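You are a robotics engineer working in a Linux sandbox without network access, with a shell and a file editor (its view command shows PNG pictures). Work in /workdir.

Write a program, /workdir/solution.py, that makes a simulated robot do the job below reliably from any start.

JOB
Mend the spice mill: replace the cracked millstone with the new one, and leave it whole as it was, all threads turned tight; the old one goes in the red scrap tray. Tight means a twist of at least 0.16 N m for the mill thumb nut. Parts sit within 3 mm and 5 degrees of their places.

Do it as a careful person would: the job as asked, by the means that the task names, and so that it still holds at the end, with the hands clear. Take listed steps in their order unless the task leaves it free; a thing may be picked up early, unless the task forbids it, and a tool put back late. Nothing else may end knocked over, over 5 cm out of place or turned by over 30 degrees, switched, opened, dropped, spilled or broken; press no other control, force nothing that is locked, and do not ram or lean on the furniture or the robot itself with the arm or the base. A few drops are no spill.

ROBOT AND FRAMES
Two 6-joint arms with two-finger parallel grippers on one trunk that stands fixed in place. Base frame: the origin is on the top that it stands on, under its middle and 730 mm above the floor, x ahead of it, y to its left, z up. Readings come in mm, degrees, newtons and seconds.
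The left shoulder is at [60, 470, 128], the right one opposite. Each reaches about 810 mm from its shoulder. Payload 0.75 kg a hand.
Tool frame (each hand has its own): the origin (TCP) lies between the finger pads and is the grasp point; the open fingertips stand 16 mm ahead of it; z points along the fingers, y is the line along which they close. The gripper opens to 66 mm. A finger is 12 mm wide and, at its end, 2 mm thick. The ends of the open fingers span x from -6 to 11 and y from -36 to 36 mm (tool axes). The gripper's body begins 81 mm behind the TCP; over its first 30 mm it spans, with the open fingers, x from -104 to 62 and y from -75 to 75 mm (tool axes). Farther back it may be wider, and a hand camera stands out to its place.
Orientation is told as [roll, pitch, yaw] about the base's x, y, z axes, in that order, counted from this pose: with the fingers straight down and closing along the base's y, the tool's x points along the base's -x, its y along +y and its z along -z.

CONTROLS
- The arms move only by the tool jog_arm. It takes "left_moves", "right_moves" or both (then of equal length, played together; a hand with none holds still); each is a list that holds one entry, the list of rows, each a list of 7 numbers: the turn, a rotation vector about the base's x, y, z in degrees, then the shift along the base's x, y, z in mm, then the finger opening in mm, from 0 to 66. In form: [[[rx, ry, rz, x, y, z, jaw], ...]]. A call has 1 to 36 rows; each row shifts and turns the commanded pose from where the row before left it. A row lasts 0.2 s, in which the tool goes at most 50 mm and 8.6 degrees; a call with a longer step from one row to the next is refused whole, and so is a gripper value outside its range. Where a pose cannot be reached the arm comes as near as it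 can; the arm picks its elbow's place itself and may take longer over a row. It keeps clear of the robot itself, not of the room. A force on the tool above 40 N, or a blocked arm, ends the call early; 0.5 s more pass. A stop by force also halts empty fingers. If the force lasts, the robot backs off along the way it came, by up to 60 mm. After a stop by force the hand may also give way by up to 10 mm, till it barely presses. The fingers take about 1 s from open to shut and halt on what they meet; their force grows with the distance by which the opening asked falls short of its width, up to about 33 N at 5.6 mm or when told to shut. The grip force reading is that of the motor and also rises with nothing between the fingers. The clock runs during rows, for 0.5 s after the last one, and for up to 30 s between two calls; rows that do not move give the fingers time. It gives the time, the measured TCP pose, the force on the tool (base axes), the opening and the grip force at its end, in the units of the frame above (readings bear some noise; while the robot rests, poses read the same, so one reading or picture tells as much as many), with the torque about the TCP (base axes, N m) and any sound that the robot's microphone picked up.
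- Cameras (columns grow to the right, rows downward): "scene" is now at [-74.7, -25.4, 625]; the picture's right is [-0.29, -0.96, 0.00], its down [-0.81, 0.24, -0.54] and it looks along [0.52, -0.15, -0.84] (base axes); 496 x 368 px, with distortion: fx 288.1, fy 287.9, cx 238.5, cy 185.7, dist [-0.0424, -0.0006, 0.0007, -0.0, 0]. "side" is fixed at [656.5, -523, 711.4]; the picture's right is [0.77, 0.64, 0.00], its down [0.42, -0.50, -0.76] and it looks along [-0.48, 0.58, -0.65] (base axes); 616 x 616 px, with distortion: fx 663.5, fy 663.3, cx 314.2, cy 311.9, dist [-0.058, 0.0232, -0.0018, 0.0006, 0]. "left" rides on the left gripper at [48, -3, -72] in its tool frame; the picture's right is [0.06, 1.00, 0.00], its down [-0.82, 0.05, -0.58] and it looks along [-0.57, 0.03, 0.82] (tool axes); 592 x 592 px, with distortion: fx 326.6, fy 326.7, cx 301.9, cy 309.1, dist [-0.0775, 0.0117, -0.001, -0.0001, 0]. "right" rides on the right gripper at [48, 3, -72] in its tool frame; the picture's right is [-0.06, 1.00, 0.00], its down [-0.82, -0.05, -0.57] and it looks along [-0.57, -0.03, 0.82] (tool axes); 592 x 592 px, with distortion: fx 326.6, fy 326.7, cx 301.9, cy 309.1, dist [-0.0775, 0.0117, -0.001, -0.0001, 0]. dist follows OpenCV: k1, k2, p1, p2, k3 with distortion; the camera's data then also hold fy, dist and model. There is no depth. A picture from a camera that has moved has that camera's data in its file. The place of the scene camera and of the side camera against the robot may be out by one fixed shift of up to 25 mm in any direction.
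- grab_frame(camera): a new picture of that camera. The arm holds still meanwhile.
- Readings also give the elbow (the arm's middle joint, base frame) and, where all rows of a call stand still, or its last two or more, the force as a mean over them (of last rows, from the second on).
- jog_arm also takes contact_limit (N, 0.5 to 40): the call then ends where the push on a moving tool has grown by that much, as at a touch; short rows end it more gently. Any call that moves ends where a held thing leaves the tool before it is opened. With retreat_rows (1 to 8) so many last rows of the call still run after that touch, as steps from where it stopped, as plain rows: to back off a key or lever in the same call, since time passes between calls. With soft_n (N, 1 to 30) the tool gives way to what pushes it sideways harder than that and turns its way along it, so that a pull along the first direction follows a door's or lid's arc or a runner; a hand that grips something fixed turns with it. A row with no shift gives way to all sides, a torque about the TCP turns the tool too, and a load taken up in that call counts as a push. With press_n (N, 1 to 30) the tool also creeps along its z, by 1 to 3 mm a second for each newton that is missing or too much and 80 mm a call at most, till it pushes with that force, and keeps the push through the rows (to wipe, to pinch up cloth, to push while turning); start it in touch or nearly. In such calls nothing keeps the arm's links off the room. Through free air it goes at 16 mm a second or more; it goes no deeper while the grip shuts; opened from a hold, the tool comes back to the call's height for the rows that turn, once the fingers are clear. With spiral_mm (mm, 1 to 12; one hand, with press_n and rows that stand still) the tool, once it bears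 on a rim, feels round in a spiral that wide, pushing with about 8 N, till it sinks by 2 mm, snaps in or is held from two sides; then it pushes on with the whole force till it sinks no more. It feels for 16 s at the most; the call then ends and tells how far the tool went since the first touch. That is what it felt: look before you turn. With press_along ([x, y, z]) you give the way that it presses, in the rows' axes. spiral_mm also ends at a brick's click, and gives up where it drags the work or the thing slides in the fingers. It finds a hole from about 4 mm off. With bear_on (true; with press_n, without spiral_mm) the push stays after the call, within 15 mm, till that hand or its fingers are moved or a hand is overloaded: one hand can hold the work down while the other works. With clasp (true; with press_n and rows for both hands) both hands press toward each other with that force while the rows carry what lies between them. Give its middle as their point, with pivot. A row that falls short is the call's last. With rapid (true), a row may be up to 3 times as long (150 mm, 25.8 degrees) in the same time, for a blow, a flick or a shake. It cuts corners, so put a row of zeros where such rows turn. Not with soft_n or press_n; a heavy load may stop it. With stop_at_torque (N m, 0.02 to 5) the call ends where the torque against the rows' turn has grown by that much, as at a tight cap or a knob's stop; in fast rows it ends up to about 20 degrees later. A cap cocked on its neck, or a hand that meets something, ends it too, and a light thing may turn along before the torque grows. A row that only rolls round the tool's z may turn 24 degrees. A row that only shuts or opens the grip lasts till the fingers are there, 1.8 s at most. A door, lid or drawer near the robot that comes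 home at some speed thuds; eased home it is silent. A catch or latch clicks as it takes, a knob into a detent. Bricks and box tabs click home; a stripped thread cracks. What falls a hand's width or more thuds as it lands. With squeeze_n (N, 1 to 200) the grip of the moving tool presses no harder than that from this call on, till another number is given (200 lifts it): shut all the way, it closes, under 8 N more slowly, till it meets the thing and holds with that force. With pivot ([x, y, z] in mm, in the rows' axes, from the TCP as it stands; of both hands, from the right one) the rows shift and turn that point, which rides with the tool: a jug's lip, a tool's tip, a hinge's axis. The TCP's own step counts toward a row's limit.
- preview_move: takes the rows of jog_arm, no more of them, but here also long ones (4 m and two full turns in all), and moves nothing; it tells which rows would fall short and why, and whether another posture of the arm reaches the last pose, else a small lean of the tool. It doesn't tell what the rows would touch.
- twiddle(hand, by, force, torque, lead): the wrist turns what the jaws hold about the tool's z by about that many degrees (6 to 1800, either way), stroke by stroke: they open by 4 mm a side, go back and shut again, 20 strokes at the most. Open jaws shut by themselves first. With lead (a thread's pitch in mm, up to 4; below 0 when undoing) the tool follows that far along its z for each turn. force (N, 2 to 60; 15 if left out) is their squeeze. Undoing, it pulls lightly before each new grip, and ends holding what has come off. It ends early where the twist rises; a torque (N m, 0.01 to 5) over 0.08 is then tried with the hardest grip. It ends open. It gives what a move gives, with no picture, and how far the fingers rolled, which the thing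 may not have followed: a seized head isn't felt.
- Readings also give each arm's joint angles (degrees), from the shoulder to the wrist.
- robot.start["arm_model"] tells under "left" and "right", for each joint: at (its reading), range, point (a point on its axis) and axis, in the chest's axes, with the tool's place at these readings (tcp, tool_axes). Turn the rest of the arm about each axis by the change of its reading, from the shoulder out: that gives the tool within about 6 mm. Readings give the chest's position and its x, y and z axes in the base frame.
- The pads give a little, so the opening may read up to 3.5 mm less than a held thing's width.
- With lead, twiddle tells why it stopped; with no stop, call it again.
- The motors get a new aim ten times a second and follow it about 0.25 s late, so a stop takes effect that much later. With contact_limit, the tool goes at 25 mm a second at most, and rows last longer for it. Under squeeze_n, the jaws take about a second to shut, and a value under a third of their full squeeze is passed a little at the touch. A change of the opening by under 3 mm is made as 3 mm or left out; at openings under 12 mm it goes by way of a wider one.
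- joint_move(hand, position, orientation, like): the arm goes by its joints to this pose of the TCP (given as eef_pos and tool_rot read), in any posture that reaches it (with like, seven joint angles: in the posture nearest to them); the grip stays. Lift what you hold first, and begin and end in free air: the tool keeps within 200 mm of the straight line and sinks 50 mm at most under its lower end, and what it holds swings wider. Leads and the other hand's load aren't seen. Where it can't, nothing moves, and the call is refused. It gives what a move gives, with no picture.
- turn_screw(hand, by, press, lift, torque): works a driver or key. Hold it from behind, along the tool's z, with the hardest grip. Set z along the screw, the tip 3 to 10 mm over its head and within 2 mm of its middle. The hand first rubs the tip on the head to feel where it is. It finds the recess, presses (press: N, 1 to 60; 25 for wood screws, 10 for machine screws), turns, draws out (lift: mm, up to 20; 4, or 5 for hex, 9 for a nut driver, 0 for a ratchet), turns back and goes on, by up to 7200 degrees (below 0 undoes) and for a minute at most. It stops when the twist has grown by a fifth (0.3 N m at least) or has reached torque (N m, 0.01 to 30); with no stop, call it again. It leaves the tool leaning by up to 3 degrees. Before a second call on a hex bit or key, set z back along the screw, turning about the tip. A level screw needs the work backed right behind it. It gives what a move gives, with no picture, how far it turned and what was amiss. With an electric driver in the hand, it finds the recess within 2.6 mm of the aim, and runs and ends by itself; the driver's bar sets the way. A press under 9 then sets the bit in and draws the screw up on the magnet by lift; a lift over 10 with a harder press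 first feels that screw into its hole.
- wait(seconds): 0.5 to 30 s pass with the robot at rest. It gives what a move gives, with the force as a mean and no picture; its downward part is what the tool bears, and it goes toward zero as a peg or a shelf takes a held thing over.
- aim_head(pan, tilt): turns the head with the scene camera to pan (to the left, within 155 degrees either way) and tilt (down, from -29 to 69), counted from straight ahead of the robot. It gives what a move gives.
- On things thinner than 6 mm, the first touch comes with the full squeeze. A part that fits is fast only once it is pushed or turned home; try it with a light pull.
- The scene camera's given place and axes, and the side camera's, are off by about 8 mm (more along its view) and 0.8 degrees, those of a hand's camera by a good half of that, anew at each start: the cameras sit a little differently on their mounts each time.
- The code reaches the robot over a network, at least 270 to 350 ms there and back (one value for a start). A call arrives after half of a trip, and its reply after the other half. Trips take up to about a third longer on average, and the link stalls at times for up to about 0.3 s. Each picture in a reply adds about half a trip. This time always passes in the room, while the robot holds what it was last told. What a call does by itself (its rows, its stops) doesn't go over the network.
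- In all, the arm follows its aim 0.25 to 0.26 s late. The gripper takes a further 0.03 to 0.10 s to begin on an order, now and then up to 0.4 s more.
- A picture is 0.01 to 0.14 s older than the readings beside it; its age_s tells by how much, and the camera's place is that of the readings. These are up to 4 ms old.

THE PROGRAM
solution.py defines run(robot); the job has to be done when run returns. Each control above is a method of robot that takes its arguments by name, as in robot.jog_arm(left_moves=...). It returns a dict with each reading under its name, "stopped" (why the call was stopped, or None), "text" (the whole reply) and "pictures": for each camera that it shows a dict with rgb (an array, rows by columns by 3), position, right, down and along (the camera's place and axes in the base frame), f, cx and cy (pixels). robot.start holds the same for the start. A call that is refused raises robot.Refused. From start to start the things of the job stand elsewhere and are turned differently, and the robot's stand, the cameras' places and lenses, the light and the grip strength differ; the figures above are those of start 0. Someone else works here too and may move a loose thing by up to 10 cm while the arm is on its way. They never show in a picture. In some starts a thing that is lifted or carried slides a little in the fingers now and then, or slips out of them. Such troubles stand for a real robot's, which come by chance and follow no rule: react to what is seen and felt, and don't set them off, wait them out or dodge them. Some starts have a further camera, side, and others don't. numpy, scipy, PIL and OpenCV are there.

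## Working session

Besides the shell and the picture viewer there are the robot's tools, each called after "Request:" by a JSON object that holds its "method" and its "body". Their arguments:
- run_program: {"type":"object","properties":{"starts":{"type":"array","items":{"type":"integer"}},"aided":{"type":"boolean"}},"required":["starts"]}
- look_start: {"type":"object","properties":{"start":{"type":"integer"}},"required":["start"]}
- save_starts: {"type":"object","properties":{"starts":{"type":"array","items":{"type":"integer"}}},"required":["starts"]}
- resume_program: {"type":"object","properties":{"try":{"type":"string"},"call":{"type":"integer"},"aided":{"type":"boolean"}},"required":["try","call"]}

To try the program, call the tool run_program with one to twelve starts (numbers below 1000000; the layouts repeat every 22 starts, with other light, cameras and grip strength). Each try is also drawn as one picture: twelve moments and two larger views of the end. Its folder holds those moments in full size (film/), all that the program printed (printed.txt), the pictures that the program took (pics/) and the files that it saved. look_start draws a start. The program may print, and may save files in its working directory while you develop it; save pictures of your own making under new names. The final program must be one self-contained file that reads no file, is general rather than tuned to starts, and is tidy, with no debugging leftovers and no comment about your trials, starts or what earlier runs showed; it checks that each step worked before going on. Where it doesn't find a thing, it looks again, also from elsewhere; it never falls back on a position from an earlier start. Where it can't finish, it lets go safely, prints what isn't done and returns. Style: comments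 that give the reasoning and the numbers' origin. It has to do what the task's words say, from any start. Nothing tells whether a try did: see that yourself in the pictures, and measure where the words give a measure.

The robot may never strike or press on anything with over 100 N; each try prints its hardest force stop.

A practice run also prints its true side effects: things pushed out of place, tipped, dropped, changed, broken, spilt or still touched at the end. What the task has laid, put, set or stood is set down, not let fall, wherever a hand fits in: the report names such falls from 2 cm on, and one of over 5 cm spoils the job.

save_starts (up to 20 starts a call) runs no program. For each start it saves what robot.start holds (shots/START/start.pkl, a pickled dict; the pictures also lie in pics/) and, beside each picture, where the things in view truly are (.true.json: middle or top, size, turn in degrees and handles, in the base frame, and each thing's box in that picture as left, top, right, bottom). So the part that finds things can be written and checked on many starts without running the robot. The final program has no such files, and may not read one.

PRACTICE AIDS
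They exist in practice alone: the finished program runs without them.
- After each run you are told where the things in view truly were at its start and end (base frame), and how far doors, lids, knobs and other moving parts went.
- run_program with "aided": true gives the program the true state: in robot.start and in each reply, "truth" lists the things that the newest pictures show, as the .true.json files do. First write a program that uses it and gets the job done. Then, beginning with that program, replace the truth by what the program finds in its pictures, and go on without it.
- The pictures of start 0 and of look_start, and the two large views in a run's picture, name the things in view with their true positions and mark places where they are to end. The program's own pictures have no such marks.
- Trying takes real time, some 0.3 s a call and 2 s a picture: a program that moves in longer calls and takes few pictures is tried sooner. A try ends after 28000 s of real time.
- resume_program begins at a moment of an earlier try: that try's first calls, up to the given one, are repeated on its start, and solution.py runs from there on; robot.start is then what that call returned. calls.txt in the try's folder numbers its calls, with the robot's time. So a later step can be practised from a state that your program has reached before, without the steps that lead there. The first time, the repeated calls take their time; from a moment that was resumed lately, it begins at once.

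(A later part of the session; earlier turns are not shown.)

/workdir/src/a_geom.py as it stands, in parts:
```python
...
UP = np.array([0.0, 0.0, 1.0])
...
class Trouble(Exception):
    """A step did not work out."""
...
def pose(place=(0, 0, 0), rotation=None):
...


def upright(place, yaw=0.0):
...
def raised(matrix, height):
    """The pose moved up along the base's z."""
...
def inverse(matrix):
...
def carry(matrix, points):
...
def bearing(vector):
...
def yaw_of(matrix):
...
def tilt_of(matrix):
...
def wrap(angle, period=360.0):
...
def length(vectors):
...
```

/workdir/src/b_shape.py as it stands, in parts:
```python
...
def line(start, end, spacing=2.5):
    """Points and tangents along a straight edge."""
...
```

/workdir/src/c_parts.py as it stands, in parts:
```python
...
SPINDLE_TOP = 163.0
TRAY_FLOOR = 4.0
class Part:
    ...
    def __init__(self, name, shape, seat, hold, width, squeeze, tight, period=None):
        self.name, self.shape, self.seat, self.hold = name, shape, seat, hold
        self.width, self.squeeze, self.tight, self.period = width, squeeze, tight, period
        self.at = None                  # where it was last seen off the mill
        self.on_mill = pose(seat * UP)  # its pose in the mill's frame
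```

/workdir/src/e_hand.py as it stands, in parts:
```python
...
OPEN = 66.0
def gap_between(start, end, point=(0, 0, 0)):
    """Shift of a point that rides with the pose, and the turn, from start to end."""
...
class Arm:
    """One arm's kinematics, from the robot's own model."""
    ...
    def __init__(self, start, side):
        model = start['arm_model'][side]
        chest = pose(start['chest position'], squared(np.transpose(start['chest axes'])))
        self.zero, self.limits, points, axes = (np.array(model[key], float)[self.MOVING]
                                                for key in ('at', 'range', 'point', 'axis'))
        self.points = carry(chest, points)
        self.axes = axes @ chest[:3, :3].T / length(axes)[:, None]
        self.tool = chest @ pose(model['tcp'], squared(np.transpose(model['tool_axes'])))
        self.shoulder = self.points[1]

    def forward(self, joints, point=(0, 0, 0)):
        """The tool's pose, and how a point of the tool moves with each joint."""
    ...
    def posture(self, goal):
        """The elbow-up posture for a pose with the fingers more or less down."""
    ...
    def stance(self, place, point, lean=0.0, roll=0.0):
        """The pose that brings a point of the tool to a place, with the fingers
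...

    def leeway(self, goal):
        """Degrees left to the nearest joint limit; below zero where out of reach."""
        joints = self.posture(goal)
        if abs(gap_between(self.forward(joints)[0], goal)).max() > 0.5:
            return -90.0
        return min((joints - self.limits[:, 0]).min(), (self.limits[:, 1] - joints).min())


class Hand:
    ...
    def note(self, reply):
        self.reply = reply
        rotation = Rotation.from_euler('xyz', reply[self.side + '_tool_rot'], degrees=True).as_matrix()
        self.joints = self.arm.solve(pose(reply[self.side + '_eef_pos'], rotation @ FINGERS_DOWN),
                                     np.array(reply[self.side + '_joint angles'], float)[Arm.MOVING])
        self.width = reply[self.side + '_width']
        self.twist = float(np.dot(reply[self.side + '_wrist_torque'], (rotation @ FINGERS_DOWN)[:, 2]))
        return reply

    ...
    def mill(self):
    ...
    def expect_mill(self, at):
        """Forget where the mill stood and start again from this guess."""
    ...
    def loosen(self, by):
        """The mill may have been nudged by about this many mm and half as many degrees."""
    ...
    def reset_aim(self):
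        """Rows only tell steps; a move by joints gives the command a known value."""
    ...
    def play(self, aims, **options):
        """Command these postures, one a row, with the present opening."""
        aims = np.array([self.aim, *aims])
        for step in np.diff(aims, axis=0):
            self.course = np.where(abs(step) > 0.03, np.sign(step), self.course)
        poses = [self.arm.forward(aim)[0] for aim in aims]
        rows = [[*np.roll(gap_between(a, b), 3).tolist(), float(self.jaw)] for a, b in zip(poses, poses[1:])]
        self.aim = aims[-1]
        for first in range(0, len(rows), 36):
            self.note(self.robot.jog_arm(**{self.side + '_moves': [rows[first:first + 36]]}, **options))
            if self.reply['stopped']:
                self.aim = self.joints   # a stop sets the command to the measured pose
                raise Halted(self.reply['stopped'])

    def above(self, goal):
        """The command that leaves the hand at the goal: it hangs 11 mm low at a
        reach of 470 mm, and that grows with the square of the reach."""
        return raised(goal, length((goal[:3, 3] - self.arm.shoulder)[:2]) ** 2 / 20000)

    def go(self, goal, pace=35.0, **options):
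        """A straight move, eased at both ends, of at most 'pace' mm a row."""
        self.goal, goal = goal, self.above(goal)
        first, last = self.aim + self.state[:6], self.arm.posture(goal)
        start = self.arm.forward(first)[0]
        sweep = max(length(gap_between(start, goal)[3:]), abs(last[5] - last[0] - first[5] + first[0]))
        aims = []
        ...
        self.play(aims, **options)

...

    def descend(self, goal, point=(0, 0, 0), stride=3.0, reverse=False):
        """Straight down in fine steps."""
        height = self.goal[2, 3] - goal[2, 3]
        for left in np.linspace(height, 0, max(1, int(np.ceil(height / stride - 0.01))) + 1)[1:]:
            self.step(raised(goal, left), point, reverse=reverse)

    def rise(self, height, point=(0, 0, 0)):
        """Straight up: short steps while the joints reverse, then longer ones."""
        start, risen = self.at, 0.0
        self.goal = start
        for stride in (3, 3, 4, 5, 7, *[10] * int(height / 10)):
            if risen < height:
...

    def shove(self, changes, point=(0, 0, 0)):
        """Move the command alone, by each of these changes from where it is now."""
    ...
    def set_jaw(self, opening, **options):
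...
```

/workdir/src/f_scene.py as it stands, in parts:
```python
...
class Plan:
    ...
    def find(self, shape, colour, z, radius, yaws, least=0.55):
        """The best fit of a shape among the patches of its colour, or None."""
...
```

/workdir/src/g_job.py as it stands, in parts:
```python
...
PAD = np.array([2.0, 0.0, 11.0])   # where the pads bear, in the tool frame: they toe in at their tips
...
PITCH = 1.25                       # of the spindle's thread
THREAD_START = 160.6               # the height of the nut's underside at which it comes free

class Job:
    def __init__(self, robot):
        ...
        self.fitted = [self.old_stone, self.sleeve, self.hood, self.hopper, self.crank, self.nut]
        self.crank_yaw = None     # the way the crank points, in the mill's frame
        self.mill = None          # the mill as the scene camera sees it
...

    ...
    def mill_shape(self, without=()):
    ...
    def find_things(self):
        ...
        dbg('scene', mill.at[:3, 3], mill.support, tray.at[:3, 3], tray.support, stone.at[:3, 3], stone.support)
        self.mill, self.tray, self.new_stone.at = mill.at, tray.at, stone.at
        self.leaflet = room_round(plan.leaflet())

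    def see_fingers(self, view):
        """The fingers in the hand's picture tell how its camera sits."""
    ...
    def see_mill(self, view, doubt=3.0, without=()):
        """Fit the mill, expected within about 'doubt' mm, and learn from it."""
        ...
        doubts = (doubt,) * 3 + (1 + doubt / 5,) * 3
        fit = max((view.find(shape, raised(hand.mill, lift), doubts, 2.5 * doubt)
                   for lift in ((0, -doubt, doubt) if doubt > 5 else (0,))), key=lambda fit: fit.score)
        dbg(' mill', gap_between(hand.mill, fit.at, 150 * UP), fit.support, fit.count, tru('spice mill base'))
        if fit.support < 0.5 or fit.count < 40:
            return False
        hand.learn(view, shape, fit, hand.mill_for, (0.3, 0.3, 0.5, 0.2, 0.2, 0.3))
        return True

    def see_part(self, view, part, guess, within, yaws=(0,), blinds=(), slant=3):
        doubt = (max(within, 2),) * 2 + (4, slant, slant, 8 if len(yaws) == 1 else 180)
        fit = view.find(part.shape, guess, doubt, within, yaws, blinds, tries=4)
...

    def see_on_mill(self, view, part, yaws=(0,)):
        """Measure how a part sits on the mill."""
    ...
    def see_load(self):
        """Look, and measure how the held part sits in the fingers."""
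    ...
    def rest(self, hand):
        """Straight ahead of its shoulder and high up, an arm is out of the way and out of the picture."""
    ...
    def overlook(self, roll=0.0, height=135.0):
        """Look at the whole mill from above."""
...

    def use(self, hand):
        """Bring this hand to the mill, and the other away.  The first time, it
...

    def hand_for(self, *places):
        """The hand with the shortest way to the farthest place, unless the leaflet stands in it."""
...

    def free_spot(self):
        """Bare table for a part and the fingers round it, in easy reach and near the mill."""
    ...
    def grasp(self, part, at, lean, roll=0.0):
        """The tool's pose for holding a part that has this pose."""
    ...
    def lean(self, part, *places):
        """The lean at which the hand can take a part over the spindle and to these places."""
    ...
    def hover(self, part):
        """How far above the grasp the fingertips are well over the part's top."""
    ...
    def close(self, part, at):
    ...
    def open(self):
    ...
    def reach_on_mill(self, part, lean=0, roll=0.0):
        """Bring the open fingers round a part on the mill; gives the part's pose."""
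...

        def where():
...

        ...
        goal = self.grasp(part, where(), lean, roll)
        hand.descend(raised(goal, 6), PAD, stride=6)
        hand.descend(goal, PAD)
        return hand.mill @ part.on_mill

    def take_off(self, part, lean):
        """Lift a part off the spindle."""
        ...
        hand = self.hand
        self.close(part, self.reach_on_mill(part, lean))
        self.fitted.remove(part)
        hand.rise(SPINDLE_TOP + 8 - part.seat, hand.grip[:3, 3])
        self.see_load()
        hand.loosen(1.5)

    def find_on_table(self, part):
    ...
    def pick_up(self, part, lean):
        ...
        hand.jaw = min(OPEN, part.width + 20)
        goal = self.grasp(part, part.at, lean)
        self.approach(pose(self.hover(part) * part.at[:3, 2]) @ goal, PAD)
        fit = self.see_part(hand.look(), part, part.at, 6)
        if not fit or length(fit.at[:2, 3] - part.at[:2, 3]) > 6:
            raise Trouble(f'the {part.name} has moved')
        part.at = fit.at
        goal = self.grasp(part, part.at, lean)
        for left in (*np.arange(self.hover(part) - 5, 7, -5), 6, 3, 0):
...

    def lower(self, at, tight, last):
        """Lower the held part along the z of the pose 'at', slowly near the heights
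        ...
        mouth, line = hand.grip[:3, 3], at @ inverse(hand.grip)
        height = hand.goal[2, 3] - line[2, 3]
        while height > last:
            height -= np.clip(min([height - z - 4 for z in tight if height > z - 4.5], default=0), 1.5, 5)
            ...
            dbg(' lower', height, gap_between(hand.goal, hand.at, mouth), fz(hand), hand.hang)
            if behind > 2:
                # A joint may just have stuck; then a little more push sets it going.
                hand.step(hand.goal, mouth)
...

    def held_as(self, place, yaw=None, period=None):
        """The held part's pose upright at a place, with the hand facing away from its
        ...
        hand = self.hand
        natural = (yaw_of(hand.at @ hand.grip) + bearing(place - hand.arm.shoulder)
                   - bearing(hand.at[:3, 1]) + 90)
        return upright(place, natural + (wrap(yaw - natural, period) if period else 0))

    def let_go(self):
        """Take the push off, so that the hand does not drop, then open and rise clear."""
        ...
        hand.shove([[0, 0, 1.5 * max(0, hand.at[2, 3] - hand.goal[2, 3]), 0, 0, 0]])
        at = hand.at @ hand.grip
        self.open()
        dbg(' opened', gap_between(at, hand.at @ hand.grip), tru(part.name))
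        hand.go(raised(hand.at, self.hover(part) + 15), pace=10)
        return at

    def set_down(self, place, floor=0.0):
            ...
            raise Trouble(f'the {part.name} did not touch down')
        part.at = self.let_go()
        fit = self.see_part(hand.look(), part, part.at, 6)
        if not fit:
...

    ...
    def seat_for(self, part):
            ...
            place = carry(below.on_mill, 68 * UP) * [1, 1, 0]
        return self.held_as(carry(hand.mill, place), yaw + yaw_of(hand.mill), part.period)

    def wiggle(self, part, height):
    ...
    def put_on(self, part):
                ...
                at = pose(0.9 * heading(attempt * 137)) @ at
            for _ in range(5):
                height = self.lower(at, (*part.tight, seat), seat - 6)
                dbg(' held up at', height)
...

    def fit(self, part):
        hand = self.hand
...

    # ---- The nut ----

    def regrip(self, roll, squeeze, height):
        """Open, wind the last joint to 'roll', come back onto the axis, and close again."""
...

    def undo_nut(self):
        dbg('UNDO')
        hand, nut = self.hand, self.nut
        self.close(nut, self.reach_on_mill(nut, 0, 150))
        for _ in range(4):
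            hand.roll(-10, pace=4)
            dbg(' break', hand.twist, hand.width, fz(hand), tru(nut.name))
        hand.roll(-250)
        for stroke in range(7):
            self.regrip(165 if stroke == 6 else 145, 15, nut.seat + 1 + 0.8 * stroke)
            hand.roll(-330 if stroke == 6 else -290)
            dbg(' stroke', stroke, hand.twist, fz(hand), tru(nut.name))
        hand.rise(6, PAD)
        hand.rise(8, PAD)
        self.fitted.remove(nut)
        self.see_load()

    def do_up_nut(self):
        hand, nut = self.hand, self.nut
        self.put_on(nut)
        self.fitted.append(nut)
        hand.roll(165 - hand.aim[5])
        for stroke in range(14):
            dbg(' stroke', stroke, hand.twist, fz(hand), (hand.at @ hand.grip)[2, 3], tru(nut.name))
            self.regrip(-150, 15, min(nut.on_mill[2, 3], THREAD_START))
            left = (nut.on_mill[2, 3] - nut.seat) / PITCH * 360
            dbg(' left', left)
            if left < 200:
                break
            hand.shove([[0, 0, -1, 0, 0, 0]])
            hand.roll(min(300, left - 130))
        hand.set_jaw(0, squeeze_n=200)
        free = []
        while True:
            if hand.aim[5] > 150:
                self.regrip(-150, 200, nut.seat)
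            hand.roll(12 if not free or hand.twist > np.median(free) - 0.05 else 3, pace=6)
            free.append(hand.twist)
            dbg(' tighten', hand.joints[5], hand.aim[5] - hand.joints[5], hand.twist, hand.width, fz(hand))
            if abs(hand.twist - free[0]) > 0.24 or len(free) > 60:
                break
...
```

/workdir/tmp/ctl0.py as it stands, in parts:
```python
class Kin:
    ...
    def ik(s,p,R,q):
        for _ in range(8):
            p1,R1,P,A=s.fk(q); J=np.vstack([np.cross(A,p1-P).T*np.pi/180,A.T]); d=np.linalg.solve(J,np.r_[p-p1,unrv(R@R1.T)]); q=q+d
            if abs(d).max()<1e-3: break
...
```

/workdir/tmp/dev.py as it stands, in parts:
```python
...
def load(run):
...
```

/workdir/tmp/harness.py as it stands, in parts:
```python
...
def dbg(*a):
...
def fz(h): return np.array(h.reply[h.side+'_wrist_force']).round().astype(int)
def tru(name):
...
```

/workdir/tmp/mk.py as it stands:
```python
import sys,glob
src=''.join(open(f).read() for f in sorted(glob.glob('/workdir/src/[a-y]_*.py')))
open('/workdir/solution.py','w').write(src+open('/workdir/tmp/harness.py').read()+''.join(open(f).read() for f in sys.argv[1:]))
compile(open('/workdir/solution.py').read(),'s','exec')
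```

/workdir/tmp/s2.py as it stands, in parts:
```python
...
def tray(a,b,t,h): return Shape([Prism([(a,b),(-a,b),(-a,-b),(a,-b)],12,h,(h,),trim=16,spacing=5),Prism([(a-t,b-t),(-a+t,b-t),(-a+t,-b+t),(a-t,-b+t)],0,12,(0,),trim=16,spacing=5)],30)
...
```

```bash
cd /workdir; cp -r src tmp/src_v1; python3 - <<'E'
s=open('src/e_hand.py').read()
def rep(a,b,n=1):
    global s
    assert s.count(a)>=1,a
    s=s.replace(a,b)
rep("""        self.points = carry(chest, points)
        self.axes = axes @ chest[:3, :3].T / length(axes)[:, None]
""","""        # The left arm is the right one's mirror image; here both count their turns alike.
        self.sense = np.where([1, 0, 0, 1, 0, 1], np.sign(axes[0, 2]), 1)
        self.zero = self.zero * self.sense
        self.points = carry(chest, points)
        self.axes = axes @ chest[:3, :3].T * (self.sense / length(axes))[:, None]
""")
rep("""np.array(reply[self.side + '_joint angles'], float)[Arm.MOVING])
        self.width = reply[self.side + '_width']
""","""np.array(reply[self.side + '_joint angles'])[Arm.MOVING] * self.arm.sense)
        self.width = reply[self.side + '_width']
        self.push = reply[self.side + '_wrist_force'][2]   # upwards on the tool
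""")
rep("""        aims = np.array([self.aim, *aims])
        for step in np.diff(aims, axis=0):
            self.course = np.where(abs(step) > 0.03, np.sign(step), self.course)
        poses = [self.arm.forward(aim)[0] for aim in aims]
        rows = [[*np.roll(gap_between(a, b), 3).tolist(), float(self.jaw)] for a, b in zip(poses, poses[1:])]
        self.aim = aims[-1]
""","""        poses = [self.arm.forward(self.aim)[0]]
        for aim in aims:
            step = aim - self.aim
            self.course = np.where(abs(step) > 0.03, np.sign(step), self.course)
            # A row may go 50 mm and 8.6 degrees, or 24 degrees if it only rolls.
            gap = gap_between(poses[-1], self.arm.forward(aim)[0])
            count = int(max(length(gap[:3]) / 47, length(gap[3:]) / (8.2 if step[:5].any() else 23))) + 1
            poses += [self.arm.forward(self.aim + step * (k + 1) / count)[0] for k in range(count)]
            self.aim = aim
        rows = [[*np.roll(gap_between(a, b), 3).tolist(), float(self.jaw)] for a, b in zip(poses, poses[1:])]
""")
rep("""    def above(self, goal):
        \"\"\"The command that leaves the hand at the goal: it hangs 11 mm low at a
        reach of 470 mm, and that grows with the square of the reach.\"\"\"
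        return raised(goal, length((goal[:3, 3] - self.arm.shoulder)[:2]) ** 2 / 20000)
""","""    def sag(self, at):
        \"\"\"The hand hangs 11 mm below its command at a reach of 470 mm, and that
        grows with the square of the reach.\"\"\"
        return length((at[:3, 3] - self.arm.shoulder)[:2]) ** 2 / 20000
""")
rep("self.goal, goal = goal, self.above(goal)","self.goal, goal = goal, raised(goal, self.sag(goal))")
rep("""    def descend(self, goal, point=(0, 0, 0), stride=3.0, reverse=False):
        \"\"\"Straight down in fine steps.\"\"\"
        height = self.goal[2, 3] - goal[2, 3]
        for left in np.linspace(height, 0, max(1, int(np.ceil(height / stride - 0.01))) + 1)[1:]:
            self.step(raised(goal, left), point, reverse=reverse)
""","""    def descend(self, goal, point, along=UP):
        \"\"\"Down through free air in fine steps, the last two of them short.\"\"\"
        height, free = gap_between(goal, self.goal, point)[:3] @ along, self.push
        for left in (*np.linspace(height, 6, int(max(height - 1, 6) / 5.5) + 1)[1:], 3, 0):
            self.step(pose(left * along) @ goal, point)
            behind = gap_between(self.goal, self.at, point)[2]
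            if behind > 6 or (behind > 1.5 and self.push > free + 12):
                raise Trouble('the fingers have met something')
""")
rep("""        start, risen = self.at, 0.0
        self.goal = start
        for stride in (3, 3, 4, 5, 7, *[10] * int(height / 10)):""","""        start, risen = self.at, 0.0
        self.goal = start
        for stride in (3, 3, 4, 5, 7, *[10] * int(height / 10)):""")
rep("""    def leeway(self, goal):
        \"\"\"Degrees left to the nearest joint limit; below zero where out of reach.\"\"\"
        joints = self.posture(goal)
        if abs(gap_between(self.forward(joints)[0], goal)).max() > 0.5:
            return -90.0
        return min((joints - self.limits[:, 0]).min(), (self.limits[:, 1] - joints).min())
""","""    def leeway(self, goal):
        \"\"\"Degrees left to the nearest joint limit; below zero where out of reach.\"\"\"
        joints = self.posture(goal)
        if abs(gap_between(self.forward(joints)[0], goal)).max() > 0.5:
            return -90.0
        return min((joints - self.limits[:, 0]).min(), (self.limits[:, 1] - joints).min())
""")
open('src/e_hand.py','w').write(s)
s=open('src/c_parts.py').read()
rep("""        self.on_mill = pose(seat * UP)  # its pose in the mill's frame""","""        self.on_mill = pose(seat * UP)  # its pose in the mill's frame
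        self.lost = False               # whether it has slipped from the fingers unseen""")
open('src/c_parts.py','w').write(s)

s=open('src/g_job.py').read()
rep("""        fit = max((view.find(shape, raised(hand.mill, lift), doubts, 2.5 * doubt)
                   for lift in ((0, -doubt, doubt) if doubt > 5 else (0,))), key=lambda fit: fit.score)
        dbg(' mill', gap_between(hand.mill, fit.at, 150 * UP), fit.support, fit.count, tru('spice mill base'))
        if fit.support < 0.5 or fit.count < 40:
            return False
""","""        fit = max((view.find(shape, raised(hand.mill, lift), doubts, 2.5 * doubt, (0, -20, 20) if doubt > 20 else (0,))
                   for lift in ((0, -15, 15) if doubt > 10 else (0,))), key=lambda fit: fit.score)
        dbg(' mill', gap_between(hand.mill, fit.at, 150 * UP), fit.support, fit.count, tru('spice mill base'))
        if fit.support < (0.55 if doubt > 10 else 0.42) or fit.count < 40:
            return False
        moved = length(gap_between(hand.mill, fit.at)[[0, 1, 5]])
        if hand.trained and moved > 3:
            hand.loosen(moved)
""")
rep("""        doubt = (max(within, 2),) * 2 + (4, slant, slant, 8 if len(yaws) == 1 else 180)""",
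"""        doubt = (max(within, 2),) * 2 + (1 + slant, slant, slant, 8 if len(yaws) == 1 else 180)""")
a=s.index("    def use(self, hand):"); b=s.index("    def hand_for(")
s=s[:a]+'''    def find_mill(self, without=()):
        """Look at the mill from above; if it has been moved, search wider and from other sides."""
        for roll, height, doubt in ((0, 135, 4), (0, 165, 15), (0, 165, 45), (60, 165, 45), (-60, 165, 45)):
            view = self.overlook(roll, height)
            if self.see_mill(view, doubt, without):
                return view if doubt < 10 else self.find_mill(without)
        raise Trouble('the mill is not in view')

    def train(self):
        """Look at the mill from four sides with three openings, to learn the hand's offsets."""
        hand = self.hand
        unknown = [self.crank] if self.crank_yaw is None else []
        hand.expect_mill(self.mill)
        for roll, height, opening, doubt in ((0, 160, 30, 15), (65, 145, 50, 5), (-65, 145, 66, 5), (0, 130, 66, 3)):
            hand.jaw = opening
            view = self.overlook(roll, height)
            self.see_fingers(view)
            if not (self.see_mill(view, doubt, unknown) or self.see_mill(view, 15, unknown)):
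                raise Trouble('the mill is not in view')
        hand.trained, hand.scene_shift = True, hand.mill[:3, 3] - self.mill[:3, 3]
        dbg(' state', hand.state)

    def use(self, hand):
        """Bring this hand to the mill, and the other away."""
        if hand is not self.hand:
            if self.hand:
                self.rest(self.hand)
            self.hand = hand
            dbg('USE', hand.side)
            if hand.trained:
                hand.loosen(4)
                self.find_mill()
        if not hand.trained:
            self.train()
        # The two hands' ideas of a place differ by some centimetres.
        change, self.shift = pose((hand.scene_shift - self.shift) * [1, 1, 0]), hand.scene_shift
        self.tray = change @ self.tray
        for part in self.parts:
            part.at = change @ part.at

    def note_crank(self):
        """The way the crank points tells that of the six-sided keys under it as well."""
        self.use(self.hand_for(self.mill[:3, 3]))
        for roll in (0, 65, -65):
            view = self.overlook(roll, 160)
            if self.see_mill(view, 3, [self.crank]) and self.see_on_mill(view, self.crank, range(0, 360, 10)):
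                self.crank_yaw = yaw_of(self.crank.on_mill)
                for part in (self.old_stone, self.sleeve):
                    part.on_mill = upright(part.seat * UP, self.crank_yaw)
                return
        raise Trouble('the crank is not in view')

'''+s[b:]
rep("""        self.crank_yaw = None     # the way""","""        self.parts = self.fitted + [self.new_stone]
        self.shift = np.zeros(3)  # from the scene camera's places to those that are noted
        self.tray = None
        self.crank_yaw = None     # the way""")
rep("""        self.mill, self.tray, self.new_stone.at = mill.at, tray.at, stone.at
""","""        self.mill, self.tray = mill.at, upright(tray.at[:3, 3] * [1, 1, 0], yaw_of(tray.at))
        self.new_stone.at = upright([*stone.at[:2, 3], 6])   # between the table and the board's top
""")
rep("""        hand.descend(raised(goal, 6), PAD, stride=6)
        hand.descend(goal, PAD)
""","""        hand.descend(goal, PAD)
""")
rep("""        self.close(part, self.reach_on_mill(part, lean))
        self.fitted.remove(part)
        hand.rise(SPINDLE_TOP + 8 - part.seat, hand.grip[:3, 3])
        self.see_load()
        hand.loosen(1.5)
""","""        if part is self.nut:
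            self.undo_nut()
        else:
            self.close(part, self.reach_on_mill(part, lean))
        self.fitted.remove(part)
        hand.loosen(1.5)
        hand.rise(SPINDLE_TOP + 8 - (hand.at @ hand.grip)[2, 3], hand.grip[:3, 3])
        self.see_load()
""")
rep("""        goal = self.grasp(part, part.at, lean)
        for left in (*np.arange(self.hover(part) - 5, 7, -5), 6, 3, 0):
            hand.step(pose(left * part.at[:3, 2]) @ goal, PAD)
        self.close(part, part.at)
        hand.rise(15, PAD)
        self.see_load()
""","""        hand.descend(self.grasp(part, part.at, lean), PAD, part.at[:3, 2])
        self.close(part, part.at)
        hand.rise(15, PAD)
        self.see_load()

    def locate(self, part):
        \"\"\"A part that has slipped from the fingers near the mill may be on the spindle.\"\"\"
        hand = self.hand
        if length((part.at - hand.mill)[:2, 3]) < 60:
            view, blinds = self.find_mill(), [(self.mill_shape(), hand.mill)]
            fits = [self.see_part(view, part, upright(carry(hand.mill, height * UP), yaw_of(part.at)), 5,
                                  range(0, part.period or 1, 15), blinds, 6) for height in (part.seat, *part.tight)]
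            fit = max(filter(None, fits), key=lambda fit: fit.score, default=None)
            if fit:
                part.on_mill = inverse(hand.mill) @ fit.at
                self.fitted.append(part)
        part.lost = False

    def take(self, part, *places):
        \"\"\"Get a part into the hand from wherever it is, in a way that suits these places.\"\"\"
        if part.lost:
            self.locate(part)
        if self.hand.load is part:
            return
        if part in self.fitted:
            self.take_off(part, self.lean(part, *places))
        else:
            self.pick_up(part, self.lean(part, part.at[:3, 3], *places))
""")
rep("""        height = hand.goal[2, 3] - line[2, 3]
        while height > last:""","""        height, free = hand.goal[2, 3] - line[2, 3], [min(hand.push, 3)]
        while height > last:""")
rep("""            if behind > 2:
                # A joint may""","""            if behind > 0.3 and hand.push > np.median(free) + 8:
                return height + behind
            free.append(hand.push)
            if behind > 2:
                # A joint may""")
rep("""        natural = (yaw_of(hand.at @ hand.grip) + bearing(place - hand.arm.shoulder)
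                   - bearing(hand.at[:3, 1]) + 90)
""","""        natural = (yaw_of(hand.at @ hand.grip) + bearing(place - hand.arm.shoulder)
                   - bearing(hand.at[:3, 1]) + 90 - roll)
""")
rep("def held_as(self, place, yaw=None, period=None):","def held_as(self, place, yaw=None, period=None, roll=0.0):")
rep("""        at = hand.at @ hand.grip
        self.open()
        dbg(' opened', gap_between(at, hand.at @ hand.grip), tru(part.name))
        hand.go(raised(hand.at, self.hover(part) + 15), pace=10)
        return at
""","""        part.at = hand.at @ hand.grip
        self.open()
        dbg(' opened', gap_between(part.at, hand.at @ hand.grip), tru(part.name))
        hand.rise(10, PAD)
        hand.go(raised(hand.at, self.hover(part) + 5), pace=10)
""")
rep("""        part.at = self.let_go()
""","""        self.let_go()
""")
rep("""yaw + yaw_of(hand.mill), part.period)
""","""yaw + yaw_of(hand.mill), part.period,
                            -ROLL if part is self.nut else 0)
""")
rep("for _ in range(5):\n                height = self.lower(at,","for _ in range(8):\n                height = self.lower(at,")
rep("""THREAD_START = 160.6 ""","""ROLL = 162.0                       # the last joint stops at 170 degrees either way
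THREAD_START = 160.6 """)
a=s.index("    def fit(self, part):"); b=s.index("    # ---- The nut ----")
s=s[:a]+'''    def seated(self, part):
        """Whether the part was last seen in its place."""
        off = part.on_mill[:3, 3] - part.seat * UP
        dbg(' SEATED?', part.name, part in self.fitted, off, tilt_of(part.on_mill), wrap(yaw_of(part.on_mill) - self.crank_yaw, part.period or 1))
        return part in self.fitted and abs(off[2]) < 2.5 and length(off[:2]) < 2.8

    def refit(self, part):
        self.use(self.hand_for(self.mill[:3, 3], part.at[:3, 3]) if part is self.new_stone else self.hand_for(self.mill[:3, 3]))
        hand = self.hand
        if part.lost:
            self.locate(part)
        if self.seated(part):
            return
        self.take(part)
        self.put_on(part)
        self.fitted.append(part)
        self.let_go()
        hand.loosen(1.5)
        hand.jaw = OPEN
        if not self.see_on_mill(self.find_mill([part]), part) or not self.seated(part):
            raise Trouble(f'the {part.name} does not sit in its place')

'''+s[b:]
a=s.index("    def undo_nut(self):")
s=s[:a]+'''    def undo_nut(self):
        """Ends with the nut free in the hand."""
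        hand, nut = self.hand, self.nut
        self.close(nut, self.reach_on_mill(nut, 0, 150))
        start = max(nut.on_mill[2, 3], nut.seat)
        start = nut.seat if start < nut.seat + 1.2 else start
        hand.roll(-40, pace=4)
        dbg(' break', hand.twist, hand.width, fz(hand), tru(nut.name))
        hand.roll(-250)
        turned = 290
        for stroke in range(14):
            height = start + PITCH * turned / 360
            if height > THREAD_START + 0.2:
                free, before = hand.push, hand.at[2, 3]
                hand.rise(6, PAD)
                dbg(' pull', hand.at[2, 3] - before, hand.push - free)
                if hand.at[2, 3] > before + 2.5 and hand.push > free - 9:
                    return
                hand.shove([[0, 0, -6, 0, 0, 0]])
            sweep = ROLL if height > THREAD_START - 1 else 145
            self.regrip(sweep, 15, min(height, THREAD_START))
            hand.roll(-2 * sweep)
            turned += 2 * sweep
            dbg(' stroke', stroke, hand.twist, fz(hand), tru(nut.name))
        raise Trouble('the nut does not come off')

    def do_up_nut(self):
        self.use(self.hand_for(self.mill[:3, 3]))
        hand, nut = self.hand, self.nut
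        if nut.lost:
            self.locate(nut)
        if nut in self.fitted and nut.on_mill[2, 3] < THREAD_START - 1:
            self.close(nut, self.reach_on_mill(nut, 0, -150))
        else:
            self.take(nut)
            self.put_on(nut)
            self.fitted.append(nut)
            hand.roll(ROLL - hand.aim[5], pace=12)
        for stroke in range(14):
            dbg(' stroke', stroke, hand.twist, fz(hand), (hand.at @ hand.grip)[2, 3], tru(nut.name))
            self.regrip(-150, 15, min(nut.on_mill[2, 3] - 0.8, THREAD_START))
            left = (nut.on_mill[2, 3] - nut.seat) / PITCH * 360
            dbg(' left', left)
            if left < 200:
                break
            if stroke == 3 and left > 1800:
                raise Trouble('the nut does not take the thread')
            hand.shove([[0, 0, -1, 0, 0, 0]])
            hand.roll(min(300, left - 130))
        hand.set_jaw(0, squeeze_n=200)
        free = []
        while True:
            if hand.aim[5] > 150:
                self.regrip(-150, 200, nut.seat)
            hand.roll(12 if not free or abs(hand.twist - np.median(free)) < 0.06 else 3, pace=6)
            free.append(hand.twist)
            dbg(' tighten', hand.joints[5], hand.aim[5] - hand.joints[5], hand.twist, hand.width, fz(hand), tru(nut.name))
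            if abs(hand.twist - np.median(free[:5])) > 0.24 or len(free) > 60:
                break
        hand.roll(-2)
        self.open()
        hand.rise(10, PAD)
        hand.go(raised(hand.at, 30), pace=10)

    # ---- From start to end ----

    def set_aside(self, part):
        self.use(self.hand_for(self.mill[:3, 3]))
        self.take(part)
        self.set_down(self.free_spot())

    def scrap(self, part):
        self.use(self.hand_for(self.mill[:3, 3], self.tray[:3, 3]))
        self.take(part, self.tray[:3, 3])
        self.set_down(self.tray[:3, 3], TRAY_FLOOR)

    def get_clear(self):
        """After trouble: note a part that has slipped out, and bring the hand into free air."""
        hand = self.hand
        if not hand:
            return
        part = hand.load
        if hand.hang < hand.sag(hand.at) - 5:
            hand.shove([[0, 0, hand.sag(hand.at) - hand.hang - 2, 0, 0, 0]])
        if part and part not in self.fitted and abs(hand.width - part.width) < 5:
            at = hand.at @ hand.grip
            on_spindle = length((at - hand.mill)[:2, 3]) < 20
            hand.rise(max(15, (SPINDLE_TOP + 8 - at[2, 3]) * on_spindle), hand.grip[:3, 3])
            return
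        if part and part not in self.fitted:
            at = hand.at @ hand.grip
            part.lost, part.at = True, upright(at[:3, 3] * [1, 1, 0], yaw_of(at))
        hand.load = None
        hand.set_jaw(OPEN)
        hand.rise(20, PAD)

    def persist(self, step, *arguments):
        """Do a step; after trouble get clear, and try again from how things then stand."""
        for attempt in range(5):
            try:
                if attempt:
                    self.get_clear()
                return step(*arguments)
            except Trouble as trouble:
                print(f'Trying again: {trouble}')
                dbg('TROUBLE', trouble)
                last = trouble
        raise last

    def run(self):
        for hand in self.hands:
            hand.reset_aim()
            self.rest(hand)
        self.persist(self.find_things)
        self.persist(self.note_crank)
        for part in (self.nut, self.crank, self.hopper, self.hood, self.sleeve):
            self.persist(self.set_aside, part)
        self.persist(self.scrap, self.old_stone)
        for part in (self.new_stone, self.sleeve, self.hood, self.hopper, self.crank):
            self.persist(self.refit, part)
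        self.persist(self.do_up_nut)
        self.find_mill()
        self.rest(self.hand)
'''
open('src/g_job.py','w').write(s)
s=open('src/c_parts.py').read()
rep("self.at = None                  #","self.at = np.eye(4)             #")
open('src/c_parts.py','w').write(s)
E
python3 tmp/mk.py
cat > tmp/j3.py <<'E'
exec(open('/workdir/tmp/dev.py').read())
L=load('017_start1'); st=L[0][2]
for s in ('left','right'):
    a=Arm(st,s); print(a.sense,a.zero,a.axes.round(2).tolist())
    for roll in (0,150,-162):
        g=a.stance(np.array([150,20,160.]),PAD,10,roll); print(a.posture(g),a.leeway(g))
    print(gap_between(a.forward(a.zero)[0],a.tool))
E
python3 tmp/j3.py
```

```text
[-1.  1.  1. -1.  1. -1.] [-49.76   8.09  59.18  -0.02 113.52 -49.61] [[-0.0, -0.0, 1.0], [0.76, 0.65, 0.0], [0.76, 0.65, 0.0], [0.6, -0.7, 0.39], [0.76, 0.65, -0.0], [-0.01, 0.01, -1.0]]
[-78.69  13.32  84.05  -0.    72.68   0.05] 53.321828863765006
[-78.83  12.59  85.23   0.04  72.15 149.9 ] 25.097713094450796
[ -78.59   12.56   85.27   -0.04   72.13 -161.84] 13.155359465274188
[0. 0. 0. 0. 0. 0.]
[1. 1. 1. 1. 1. 1.] [ 61.11  26.33  39.04   0.03 115.57  60.86] [[0.0, 0.0, 1.0], [-0.88, 0.48, 0.0], [-0.88, 0.48, 0.0], [0.44, 0.8, 0.42], [-0.88, 0.48, 0.0], [-0.01, -0.01, -1.0]]
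[79.58 21.22 72.28  0.01 76.55 -0.06] 48.77977672364608
[ 79.46  20.42  73.64   0.05  75.9  149.81] 25.185232885293885
[  79.67   20.39   73.69   -0.02   75.88 -161.96] 13.03800909189539
[0. 0. 0. 0. 0. 0.]
```

Request:
{"method": "run_program", "body": {"starts": [10,4,9,1,0,2], "aided": true}}

```text
start 10: the program ran to its end; ended at 1495 s after 924 calls; force stops 0; side effects: none; picture: runs/018_start10/film.png
truly, at the start (base frame, mm): spice mill base middle [171.0, -23.0, 82.0], turned -91.0 degrees; new millstone middle [201.0, 196.0, 28.0], turned -94.0 degrees; drive sleeve middle [171.0, -23.0, 118.0], turned -91.0 degrees; mill hood middle [171.0, -23.0, 68.0], turned -91.0 degrees; mill hopper middle [171.0, -23.0, 110.0], turned -91.0 degrees; mill crank middle [170.0, -56.0, 157.0], turned -91.0 degrees; mill thumb nut middle [171.0, -23.0, 161.0], turned -91.0 degrees; cracked millstone middle [171.0, -23.0, 73.0], turned -91.0 degrees; scrap top [92.0, -226.0, 4.0], turned -106.0 degrees; leaflet middle [472.0, -80.0, 133.0], turned -73.0 degrees; red scrap tray middle [92.0, -226.0, 15.0], turned -106.0 degrees
truly, at the end (base frame, mm): spice mill base middle [170.0, -15.0, 82.0], turned -90.0 degrees; new millstone middle [170.0, -15.0, 73.0], turned -90.0 degrees; drive sleeve middle [170.0, -14.0, 118.0], turned -91.0 degrees; mill hood middle [169.0, -15.0, 68.0], turned -93.0 degrees; mill hopper middle [170.0, -15.0, 110.0], turned -95.0 degrees; mill crank middle [169.0, -47.0, 157.0], turned -92.0 degrees; mill thumb nut middle [170.0, -15.0, 161.0], turned 110.0 degrees; cracked millstone middle [83.0, -216.0, 25.0], turned -80.0 degrees; scrap top [92.0, -226.0, 4.0], turned -106.0 degrees
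Trying again: the hand is held back

start 4: the program ran to its end; ended at 1770 s after 1157 calls; force stops 0; side effects: none; picture: runs/018_start4/film.png
truly, at the start (base frame, mm): spice mill base middle [154.0, 3.0, 82.0], turned -116.0 degrees; new millstone middle [195.0, 282.0, 31.0], turned 170.0 degrees; drive sleeve middle [154.0, 3.0, 118.0], turned -116.0 degrees; mill hood middle [154.0, 3.0, 68.0], turned -116.0 degrees; mill hopper middle [154.0, 3.0, 110.0], turned -116.0 degrees; mill crank middle [140.0, -27.0, 157.0], turned -116.0 degrees; mill thumb nut middle [154.0, 3.0, 161.0], turned -116.0 degrees; cracked millstone middle [154.0, 3.0, 73.0], turned -116.0 degrees; scrap top [84.0, -222.0, 4.0], turned -61.0 degrees; leaflet middle [466.0, -46.0, 133.0], turned -103.0 degrees; red scrap tray middle [84.0, -222.0, 15.0], turned -61.0 degrees; millstone board middle [148.0, 260.0, 5.0], turned -95.0 degrees
truly, at the end (base frame, mm): spice mill base middle [156.0, 4.0, 82.0], turned -117.0 degrees; new millstone middle [156.0, 4.0, 73.0], turned 116.0 degrees; drive sleeve middle [157.0, 4.0, 118.0], turned -123.0 degrees; mill hood middle [157.0, 5.0, 68.0], turned -117.0 degrees; mill hopper middle [157.0, 5.0, 110.0], turned -106.0 degrees; mill crank middle [138.0, -23.0, 157.0], turned -125.0 degrees; mill thumb nut middle [156.0, 4.0, 161.0], turned 45.0 degrees; cracked millstone middle [83.0, -220.0, 25.0], turned -110.0 degrees; scrap top [84.0, -222.0, 4.0], turned -61.0 degrees
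Trying again: the new millstone does not sit in its place
Trying again: the hand is held back
Trying again: the mill hood does not sit in its place
Trying again: the hand is held back

start 9: the program ran to its end; ended at 1305 s after 846 calls; force stops 0; side effects: ml crank is still touched; picture: runs/018_start9/film.png
truly, at the start (base frame, mm): spice mill base middle [153.0, -42.0, 82.0], turned -83.0 degrees; new millstone middle [207.0, 309.0, 29.0], turned 144.0 degrees; drive sleeve middle [153.0, -42.0, 118.0], turned -83.0 degrees; mill hood middle [153.0, -42.0, 68.0], turned -83.0 degrees; mill hopper middle [153.0, -42.0, 110.0], turned -83.0 degrees; mill crank middle [157.0, -75.0, 157.0], turned -83.0 degrees; mill thumb nut middle [153.0, -42.0, 161.0], turned -83.0 degrees; cracked millstone middle [153.0, -42.0, 73.0], turned -83.0 degrees; scrap top [53.0, -223.0, 4.0], turned -93.0 degrees; red scrap tray middle [53.0, -223.0, 15.0], turned -93.0 degrees; millstone board middle [127.0, 260.0, 5.0], turned -105.0 degrees
truly, at the end (base frame, mm): spice mill base middle [154.0, -38.0, 82.0], turned -85.0 degrees; new millstone middle [154.0, -39.0, 73.0], turned 99.0 degrees; drive sleeve middle [154.0, -39.0, 118.0], turned -80.0 degrees; mill hood middle [154.0, -39.0, 68.0], turned -89.0 degrees; mill hopper middle [155.0, -40.0, 110.0], turned -88.0 degrees; mill crank middle [156.0, -72.0, 188.0], turned -72.0 degrees; mill thumb nut middle [260.0, -355.0, 8.0], turned -120.0 degrees; cracked millstone middle [46.0, -207.0, 25.0], turned -71.0 degrees; scrap top [53.0, -222.0, 4.0], turned -93.0 degrees; red scrap tray middle [53.0, -222.0, 15.0], turned -93.0 degrees; leaflet middle [490.0, -43.0, 133.0],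 turned -107.0 degrees; millstone board middle [126.0, 260.0, 5.0], turned -105.0 degrees
Trying again: the hand is held back
Trying again: the hand is held back
Trying again: the mill crank is not in the hand
Trying again: the mill crank is not in the hand
Trying again: the mill crank is not in the hand
Trying again: the mill crank is not in the hand
Trying again: the mill crank is not in the hand
Traceback (most recent call last):
  File "solution.py", line 1544, in run
    try: main(LOG)
         ~~~~^^^^^
  File "solution.py", line 1547, in main
    def main(r): Job(r).run()
                 ~~~~~~~~~~^^
  File "solution.py", line 1510, in run
    self.persist(self.refit, part)
    ~~~~~~~~~~~~^^^^^^^^^^^^^^^^^^
  File "solution.py", line 1498, in persist
    raise last
  File "solution.py", line 1493, in persist
    return step(*arguments)
  File "solution.py", line 1363, in refit
    self.put_on(part)
    ~~~~~~~~~~~^^^^^^
  File "solution.py", line 1326, in put_on
    self.see_mill(self.see_load(), 2)
                  ~~~~~~~~~~~~~^^
  File "solution.py", line 973, in see_load
    raise Trouble(f'the {part.name} is not in the hand')
<run_path>.Trouble: the mill crank is not in the hand

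start 1: the program ran to its end; ended at 1518 s after 1082 calls; force stops 0; side effects: none; picture: runs/018_start1/film.png
truly, at the start (base frame, mm): spice mill base middle [148.0, 65.0, 82.0], turned -112.0 degrees; new millstone middle [178.0, 303.0, 31.0], turned -110.0 degrees; drive sleeve middle [148.0, 65.0, 118.0], turned -112.0 degrees; mill hood middle [148.0, 65.0, 68.0], turned -112.0 degrees; mill hopper middle [148.0, 65.0, 110.0], turned -112.0 degrees; mill crank middle [135.0, 34.0, 157.0], turned -112.0 degrees; mill thumb nut middle [148.0, 65.0, 161.0], turned -112.0 degrees; cracked millstone middle [148.0, 65.0, 73.0], turned -112.0 degrees; scrap top [40.0, -182.0, 4.0], turned -57.0 degrees; leaflet middle [435.0, 3.0, 133.0], turned -101.0 degrees; red scrap tray middle [40.0, -182.0, 15.0], turned -57.0 degrees; millstone board middle [109.0, 279.0, 5.0], turned -114.0 degrees
truly, at the end (base frame, mm): spice mill base middle [148.0, 65.0, 82.0], turned -112.0 degrees; new millstone middle [148.0, 65.0, 73.0], turned -112.0 degrees; drive sleeve middle [148.0, 65.0, 118.0], turned -113.0 degrees; mill hood middle [148.0, 66.0, 68.0], turned -112.0 degrees; mill hopper middle [248.0, 210.0, 18.0], turned -88.0 degrees; mill crank middle [-49.0, 207.0, 19.0], turned -112.0 degrees; mill thumb nut middle [15.0, 138.0, 8.0], turned -138.0 degrees; cracked millstone middle [42.0, -191.0, 25.0], turned -103.0 degrees; scrap top [40.0, -182.0, 4.0], turned -57.0 degrees; millstone board middle [109.0, 279.0, 5.0], turned -114.0 degrees; leaflet middle [435.0, 3.0, 133.0], turned -101.0 degrees; red scrap tray middle [40.0, -182.0, 15.0], turned -57.0 degrees
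Trying again: the hand is held back
Trying again: the drive sleeve does not sit in its place
Trying again: the mill hood does not sit in its place
Trying again: the mill hood does not sit in its place
Trying again: the mill hood does not sit in its place
Trying again: the mill hood does not sit in its place
Trying again: the mill hood does not sit in its place
Traceback (most recent call last):
  File "solution.py", line 1544, in run
    try: main(LOG)
         ~~~~^^^^^
  File "solution.py", line 1547, in main
    def main(r): Job(r).run()
                 ~~~~~~~~~~^^
  File "solution.py", line 1510, in run
    self.persist(self.refit, part)
    ~~~~~~~~~~~~^^^^^^^^^^^^^^^^^^
  File "solution.py", line 1498, in persist
    raise last
  File "solution.py", line 1493, in persist
    return step(*arguments)
  File "solution.py", line 1369, in refit
    raise Trouble(f'the {part.name} does not sit in its place')
<run_path>.Trouble: the mill hood does not sit in its place

start 0: the program ran to its end; ended at 1245 s after 870 calls; force stops 1, the hardest at 48 N; side effects: none; picture: runs/018_start0/film.png
truly, at the start (base frame, mm): spice mill base middle [176.0, -84.0, 82.0], turned 109.0 degrees; new millstone middle [124.0, -318.0, 31.0], turned -166.0 degrees; drive sleeve middle [176.0, -83.0, 118.0], turned 109.0 degrees; mill hood middle [176.0, -84.0, 68.0], turned 109.0 degrees; mill hopper middle [176.0, -84.0, 110.0], turned 109.0 degrees; mill crank middle [165.0, -52.0, 157.0], turned 109.0 degrees; mill thumb nut middle [176.0, -84.0, 161.0], turned 109.0 degrees; cracked millstone middle [176.0, -84.0, 73.0], turned 109.0 degrees; scrap top [186.0, 186.0, 4.0], turned 89.0 degrees; millstone board middle [90.0, -279.0, 5.0],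 turned 76.0 degrees
truly, at the end (base frame, mm): spice mill base middle [176.0, -84.0, 82.0], turned 109.0 degrees; new millstone middle [176.0, -84.0, 73.0], turned -130.0 degrees; drive sleeve middle [176.0, -84.0, 118.0], turned 114.0 degrees; mill hood middle [175.0, -85.0, 68.0], turned 105.0 degrees; mill hopper middle [175.0, -85.0, 110.0], turned 108.0 degrees; mill crank middle [243.0, -292.0, 19.0], turned 44.0 degrees; mill thumb nut middle [-3.0, -146.0, 8.0], turned 147.0 degrees; cracked millstone middle [184.0, 177.0, 25.0], turned 127.0 degrees; scrap top [186.0, 186.0, 4.0], turned 89.0 degrees; millstone board middle [90.0, -279.0, 5.0], turned 76.0 degrees
Trying again: the hand is held back
Trying again: the new millstone does not sit in its place
Trying again: the mill hood has moved
Trying again: the fingers have met something
Trying again: the fingers have met something
Trying again: stopped in row 1 (right hand): the force on the tool passed its limit at 48 N (the readings are from after the stop); the commanded pose is now the measured one
Trying again: the fingers have met something
Trying again: the fingers have met something
Traceback (most recent call last):
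  File "solution.py", line 1544, in run
    try: main(LOG)
         ~~~~^^^^^
  File "solution.py", line 1547, in main
    def main(r): Job(r).run()
                 ~~~~~~~~~~^^
  File "solution.py", line 1510, in run
    self.persist(self.refit, part)
    ~~~~~~~~~~~~^^^^^^^^^^^^^^^^^^
  File "solution.py", line 1498, in persist
    raise last
  File "solution.py", line 1493, in persist
    return step(*arguments)
  File "solution.py", line 1362, in refit
    self.take(part)
    ~~~~~~~~~^^^^^^
  File "solution.py", line 1222, in take
    self.pick_up(part, self.lean(part, part.at[:3, 3], *places))
    ~~~~~~~~~~~~^^^^^^^^^^^^^^^^^^^^^^^^^^^^^^^^^^^^^^^^^^^^^^^^
  File "solution.py", line 1195, in pick_up
    hand.descend(self.grasp(part, part.at, lean), PAD, part.at[:3, 2])
    ~~~~~~~~~~~~^^^^^^^^^^^^^^^^^^^^^^^^^^^^^^^^^^^^^^^^^^^^^^^^^^^^^^
  File "solution.py", line 738, in descend
    raise Trouble('the fingers have met something')
<run_path>.Trouble: the fingers have met something

start 2: the program ran to its end; ended at 345 s after 178 calls; force stops 0; side effects: none; picture: runs/018_start2/film.png
truly, at the start (base frame, mm): spice mill base middle [151.0, 31.0, 82.0], turned 96.0 degrees; new millstone middle [29.0, -231.0, 27.0], turned 168.0 degrees; drive sleeve middle [151.0, 32.0, 118.0], turned 96.0 degrees; mill hood middle [151.0, 31.0, 68.0], turned 96.0 degrees; mill hopper middle [151.0, 31.0, 110.0], turned 96.0 degrees; mill crank middle [147.0, 65.0, 157.0], turned 97.0 degrees; mill thumb nut middle [151.0, 31.0, 161.0], turned 96.0 degrees; cracked millstone middle [151.0, 31.0, 73.0], turned 96.0 degrees; scrap top [176.0, 236.0, 4.0], turned 121.0 degrees; red scrap tray middle [176.0, 236.0, 15.0], turned 121.0 degrees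; millstone board middle [129.0, -238.0, 5.0], turned 57.0 degrees
truly, at the end (base frame, mm): spice mill base middle [151.0, 32.0, 82.0], turned 96.0 degrees; new millstone middle [29.0, -231.0, 27.0], turned 168.0 degrees; drive sleeve middle [151.0, 32.0, 118.0], turned 133.0 degrees; mill hood middle [151.0, 32.0, 68.0], turned 96.0 degrees; mill hopper middle [151.0, 32.0, 110.0], turned 96.0 degrees; mill crank middle [128.0, 56.0, 156.0], turned 132.0 degrees; mill thumb nut middle [41.0, 160.0, 8.0], turned 75.0 degrees; cracked millstone middle [151.0, 31.0, 73.0], turned 128.0 degrees; scrap top [176.0, 236.0, 4.0], turned 121.0 degrees; red scrap tray middle [176.0, 236.0, 15.0], turned 121.0 degrees; millstone board middle [129.0, -238.0, 5.0], turned 57.0 degrees; leaflet middle [-203.0, -63.0, 133.0], turned 91.0 degrees
Trying again: the mill crank is not in view
Trying again: the mill crank is not in view
Trying again: the mill crank is not in view
Trying again: the mill crank is not in view
Trying again: the mill crank is not in view
Traceback (most recent call last):
  File "solution.py", line 1544, in run
    try: main(LOG)
         ~~~~^^^^^
  File "solution.py", line 1547, in main
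    def main(r): Job(r).run()
                 ~~~~~~~~~~^^
  File "solution.py", line 1507, in run
    self.persist(self.set_aside, part)
    ~~~~~~~~~~~~^^^^^^^^^^^^^^^^^^^^^^
  File "solution.py", line 1498, in persist
    raise last
  File "solution.py", line 1493, in persist
    return step(*arguments)
  File "solution.py", line 1459, in set_aside
    self.take(part)
    ~~~~~~~~~^^^^^^
  File "solution.py", line 1220, in take
    self.take_off(part, self.lean(part, *places))
    ~~~~~~~~~~~~~^^^^^^^^^^^^^^^^^^^^^^^^^^^^^^^^
  File "solution.py", line 1159, in take_off
    self.close(part, self.reach_on_mill(part, lean))
                     ~~~~~~~~~~~~~~~~~~^^^^^^^^^^^^
  File "solution.py", line 1147, in reach_on_mill
    raise Trouble(f'the {part.name} is not in view')
<run_path>.Trouble: the mill crank is not in view
```

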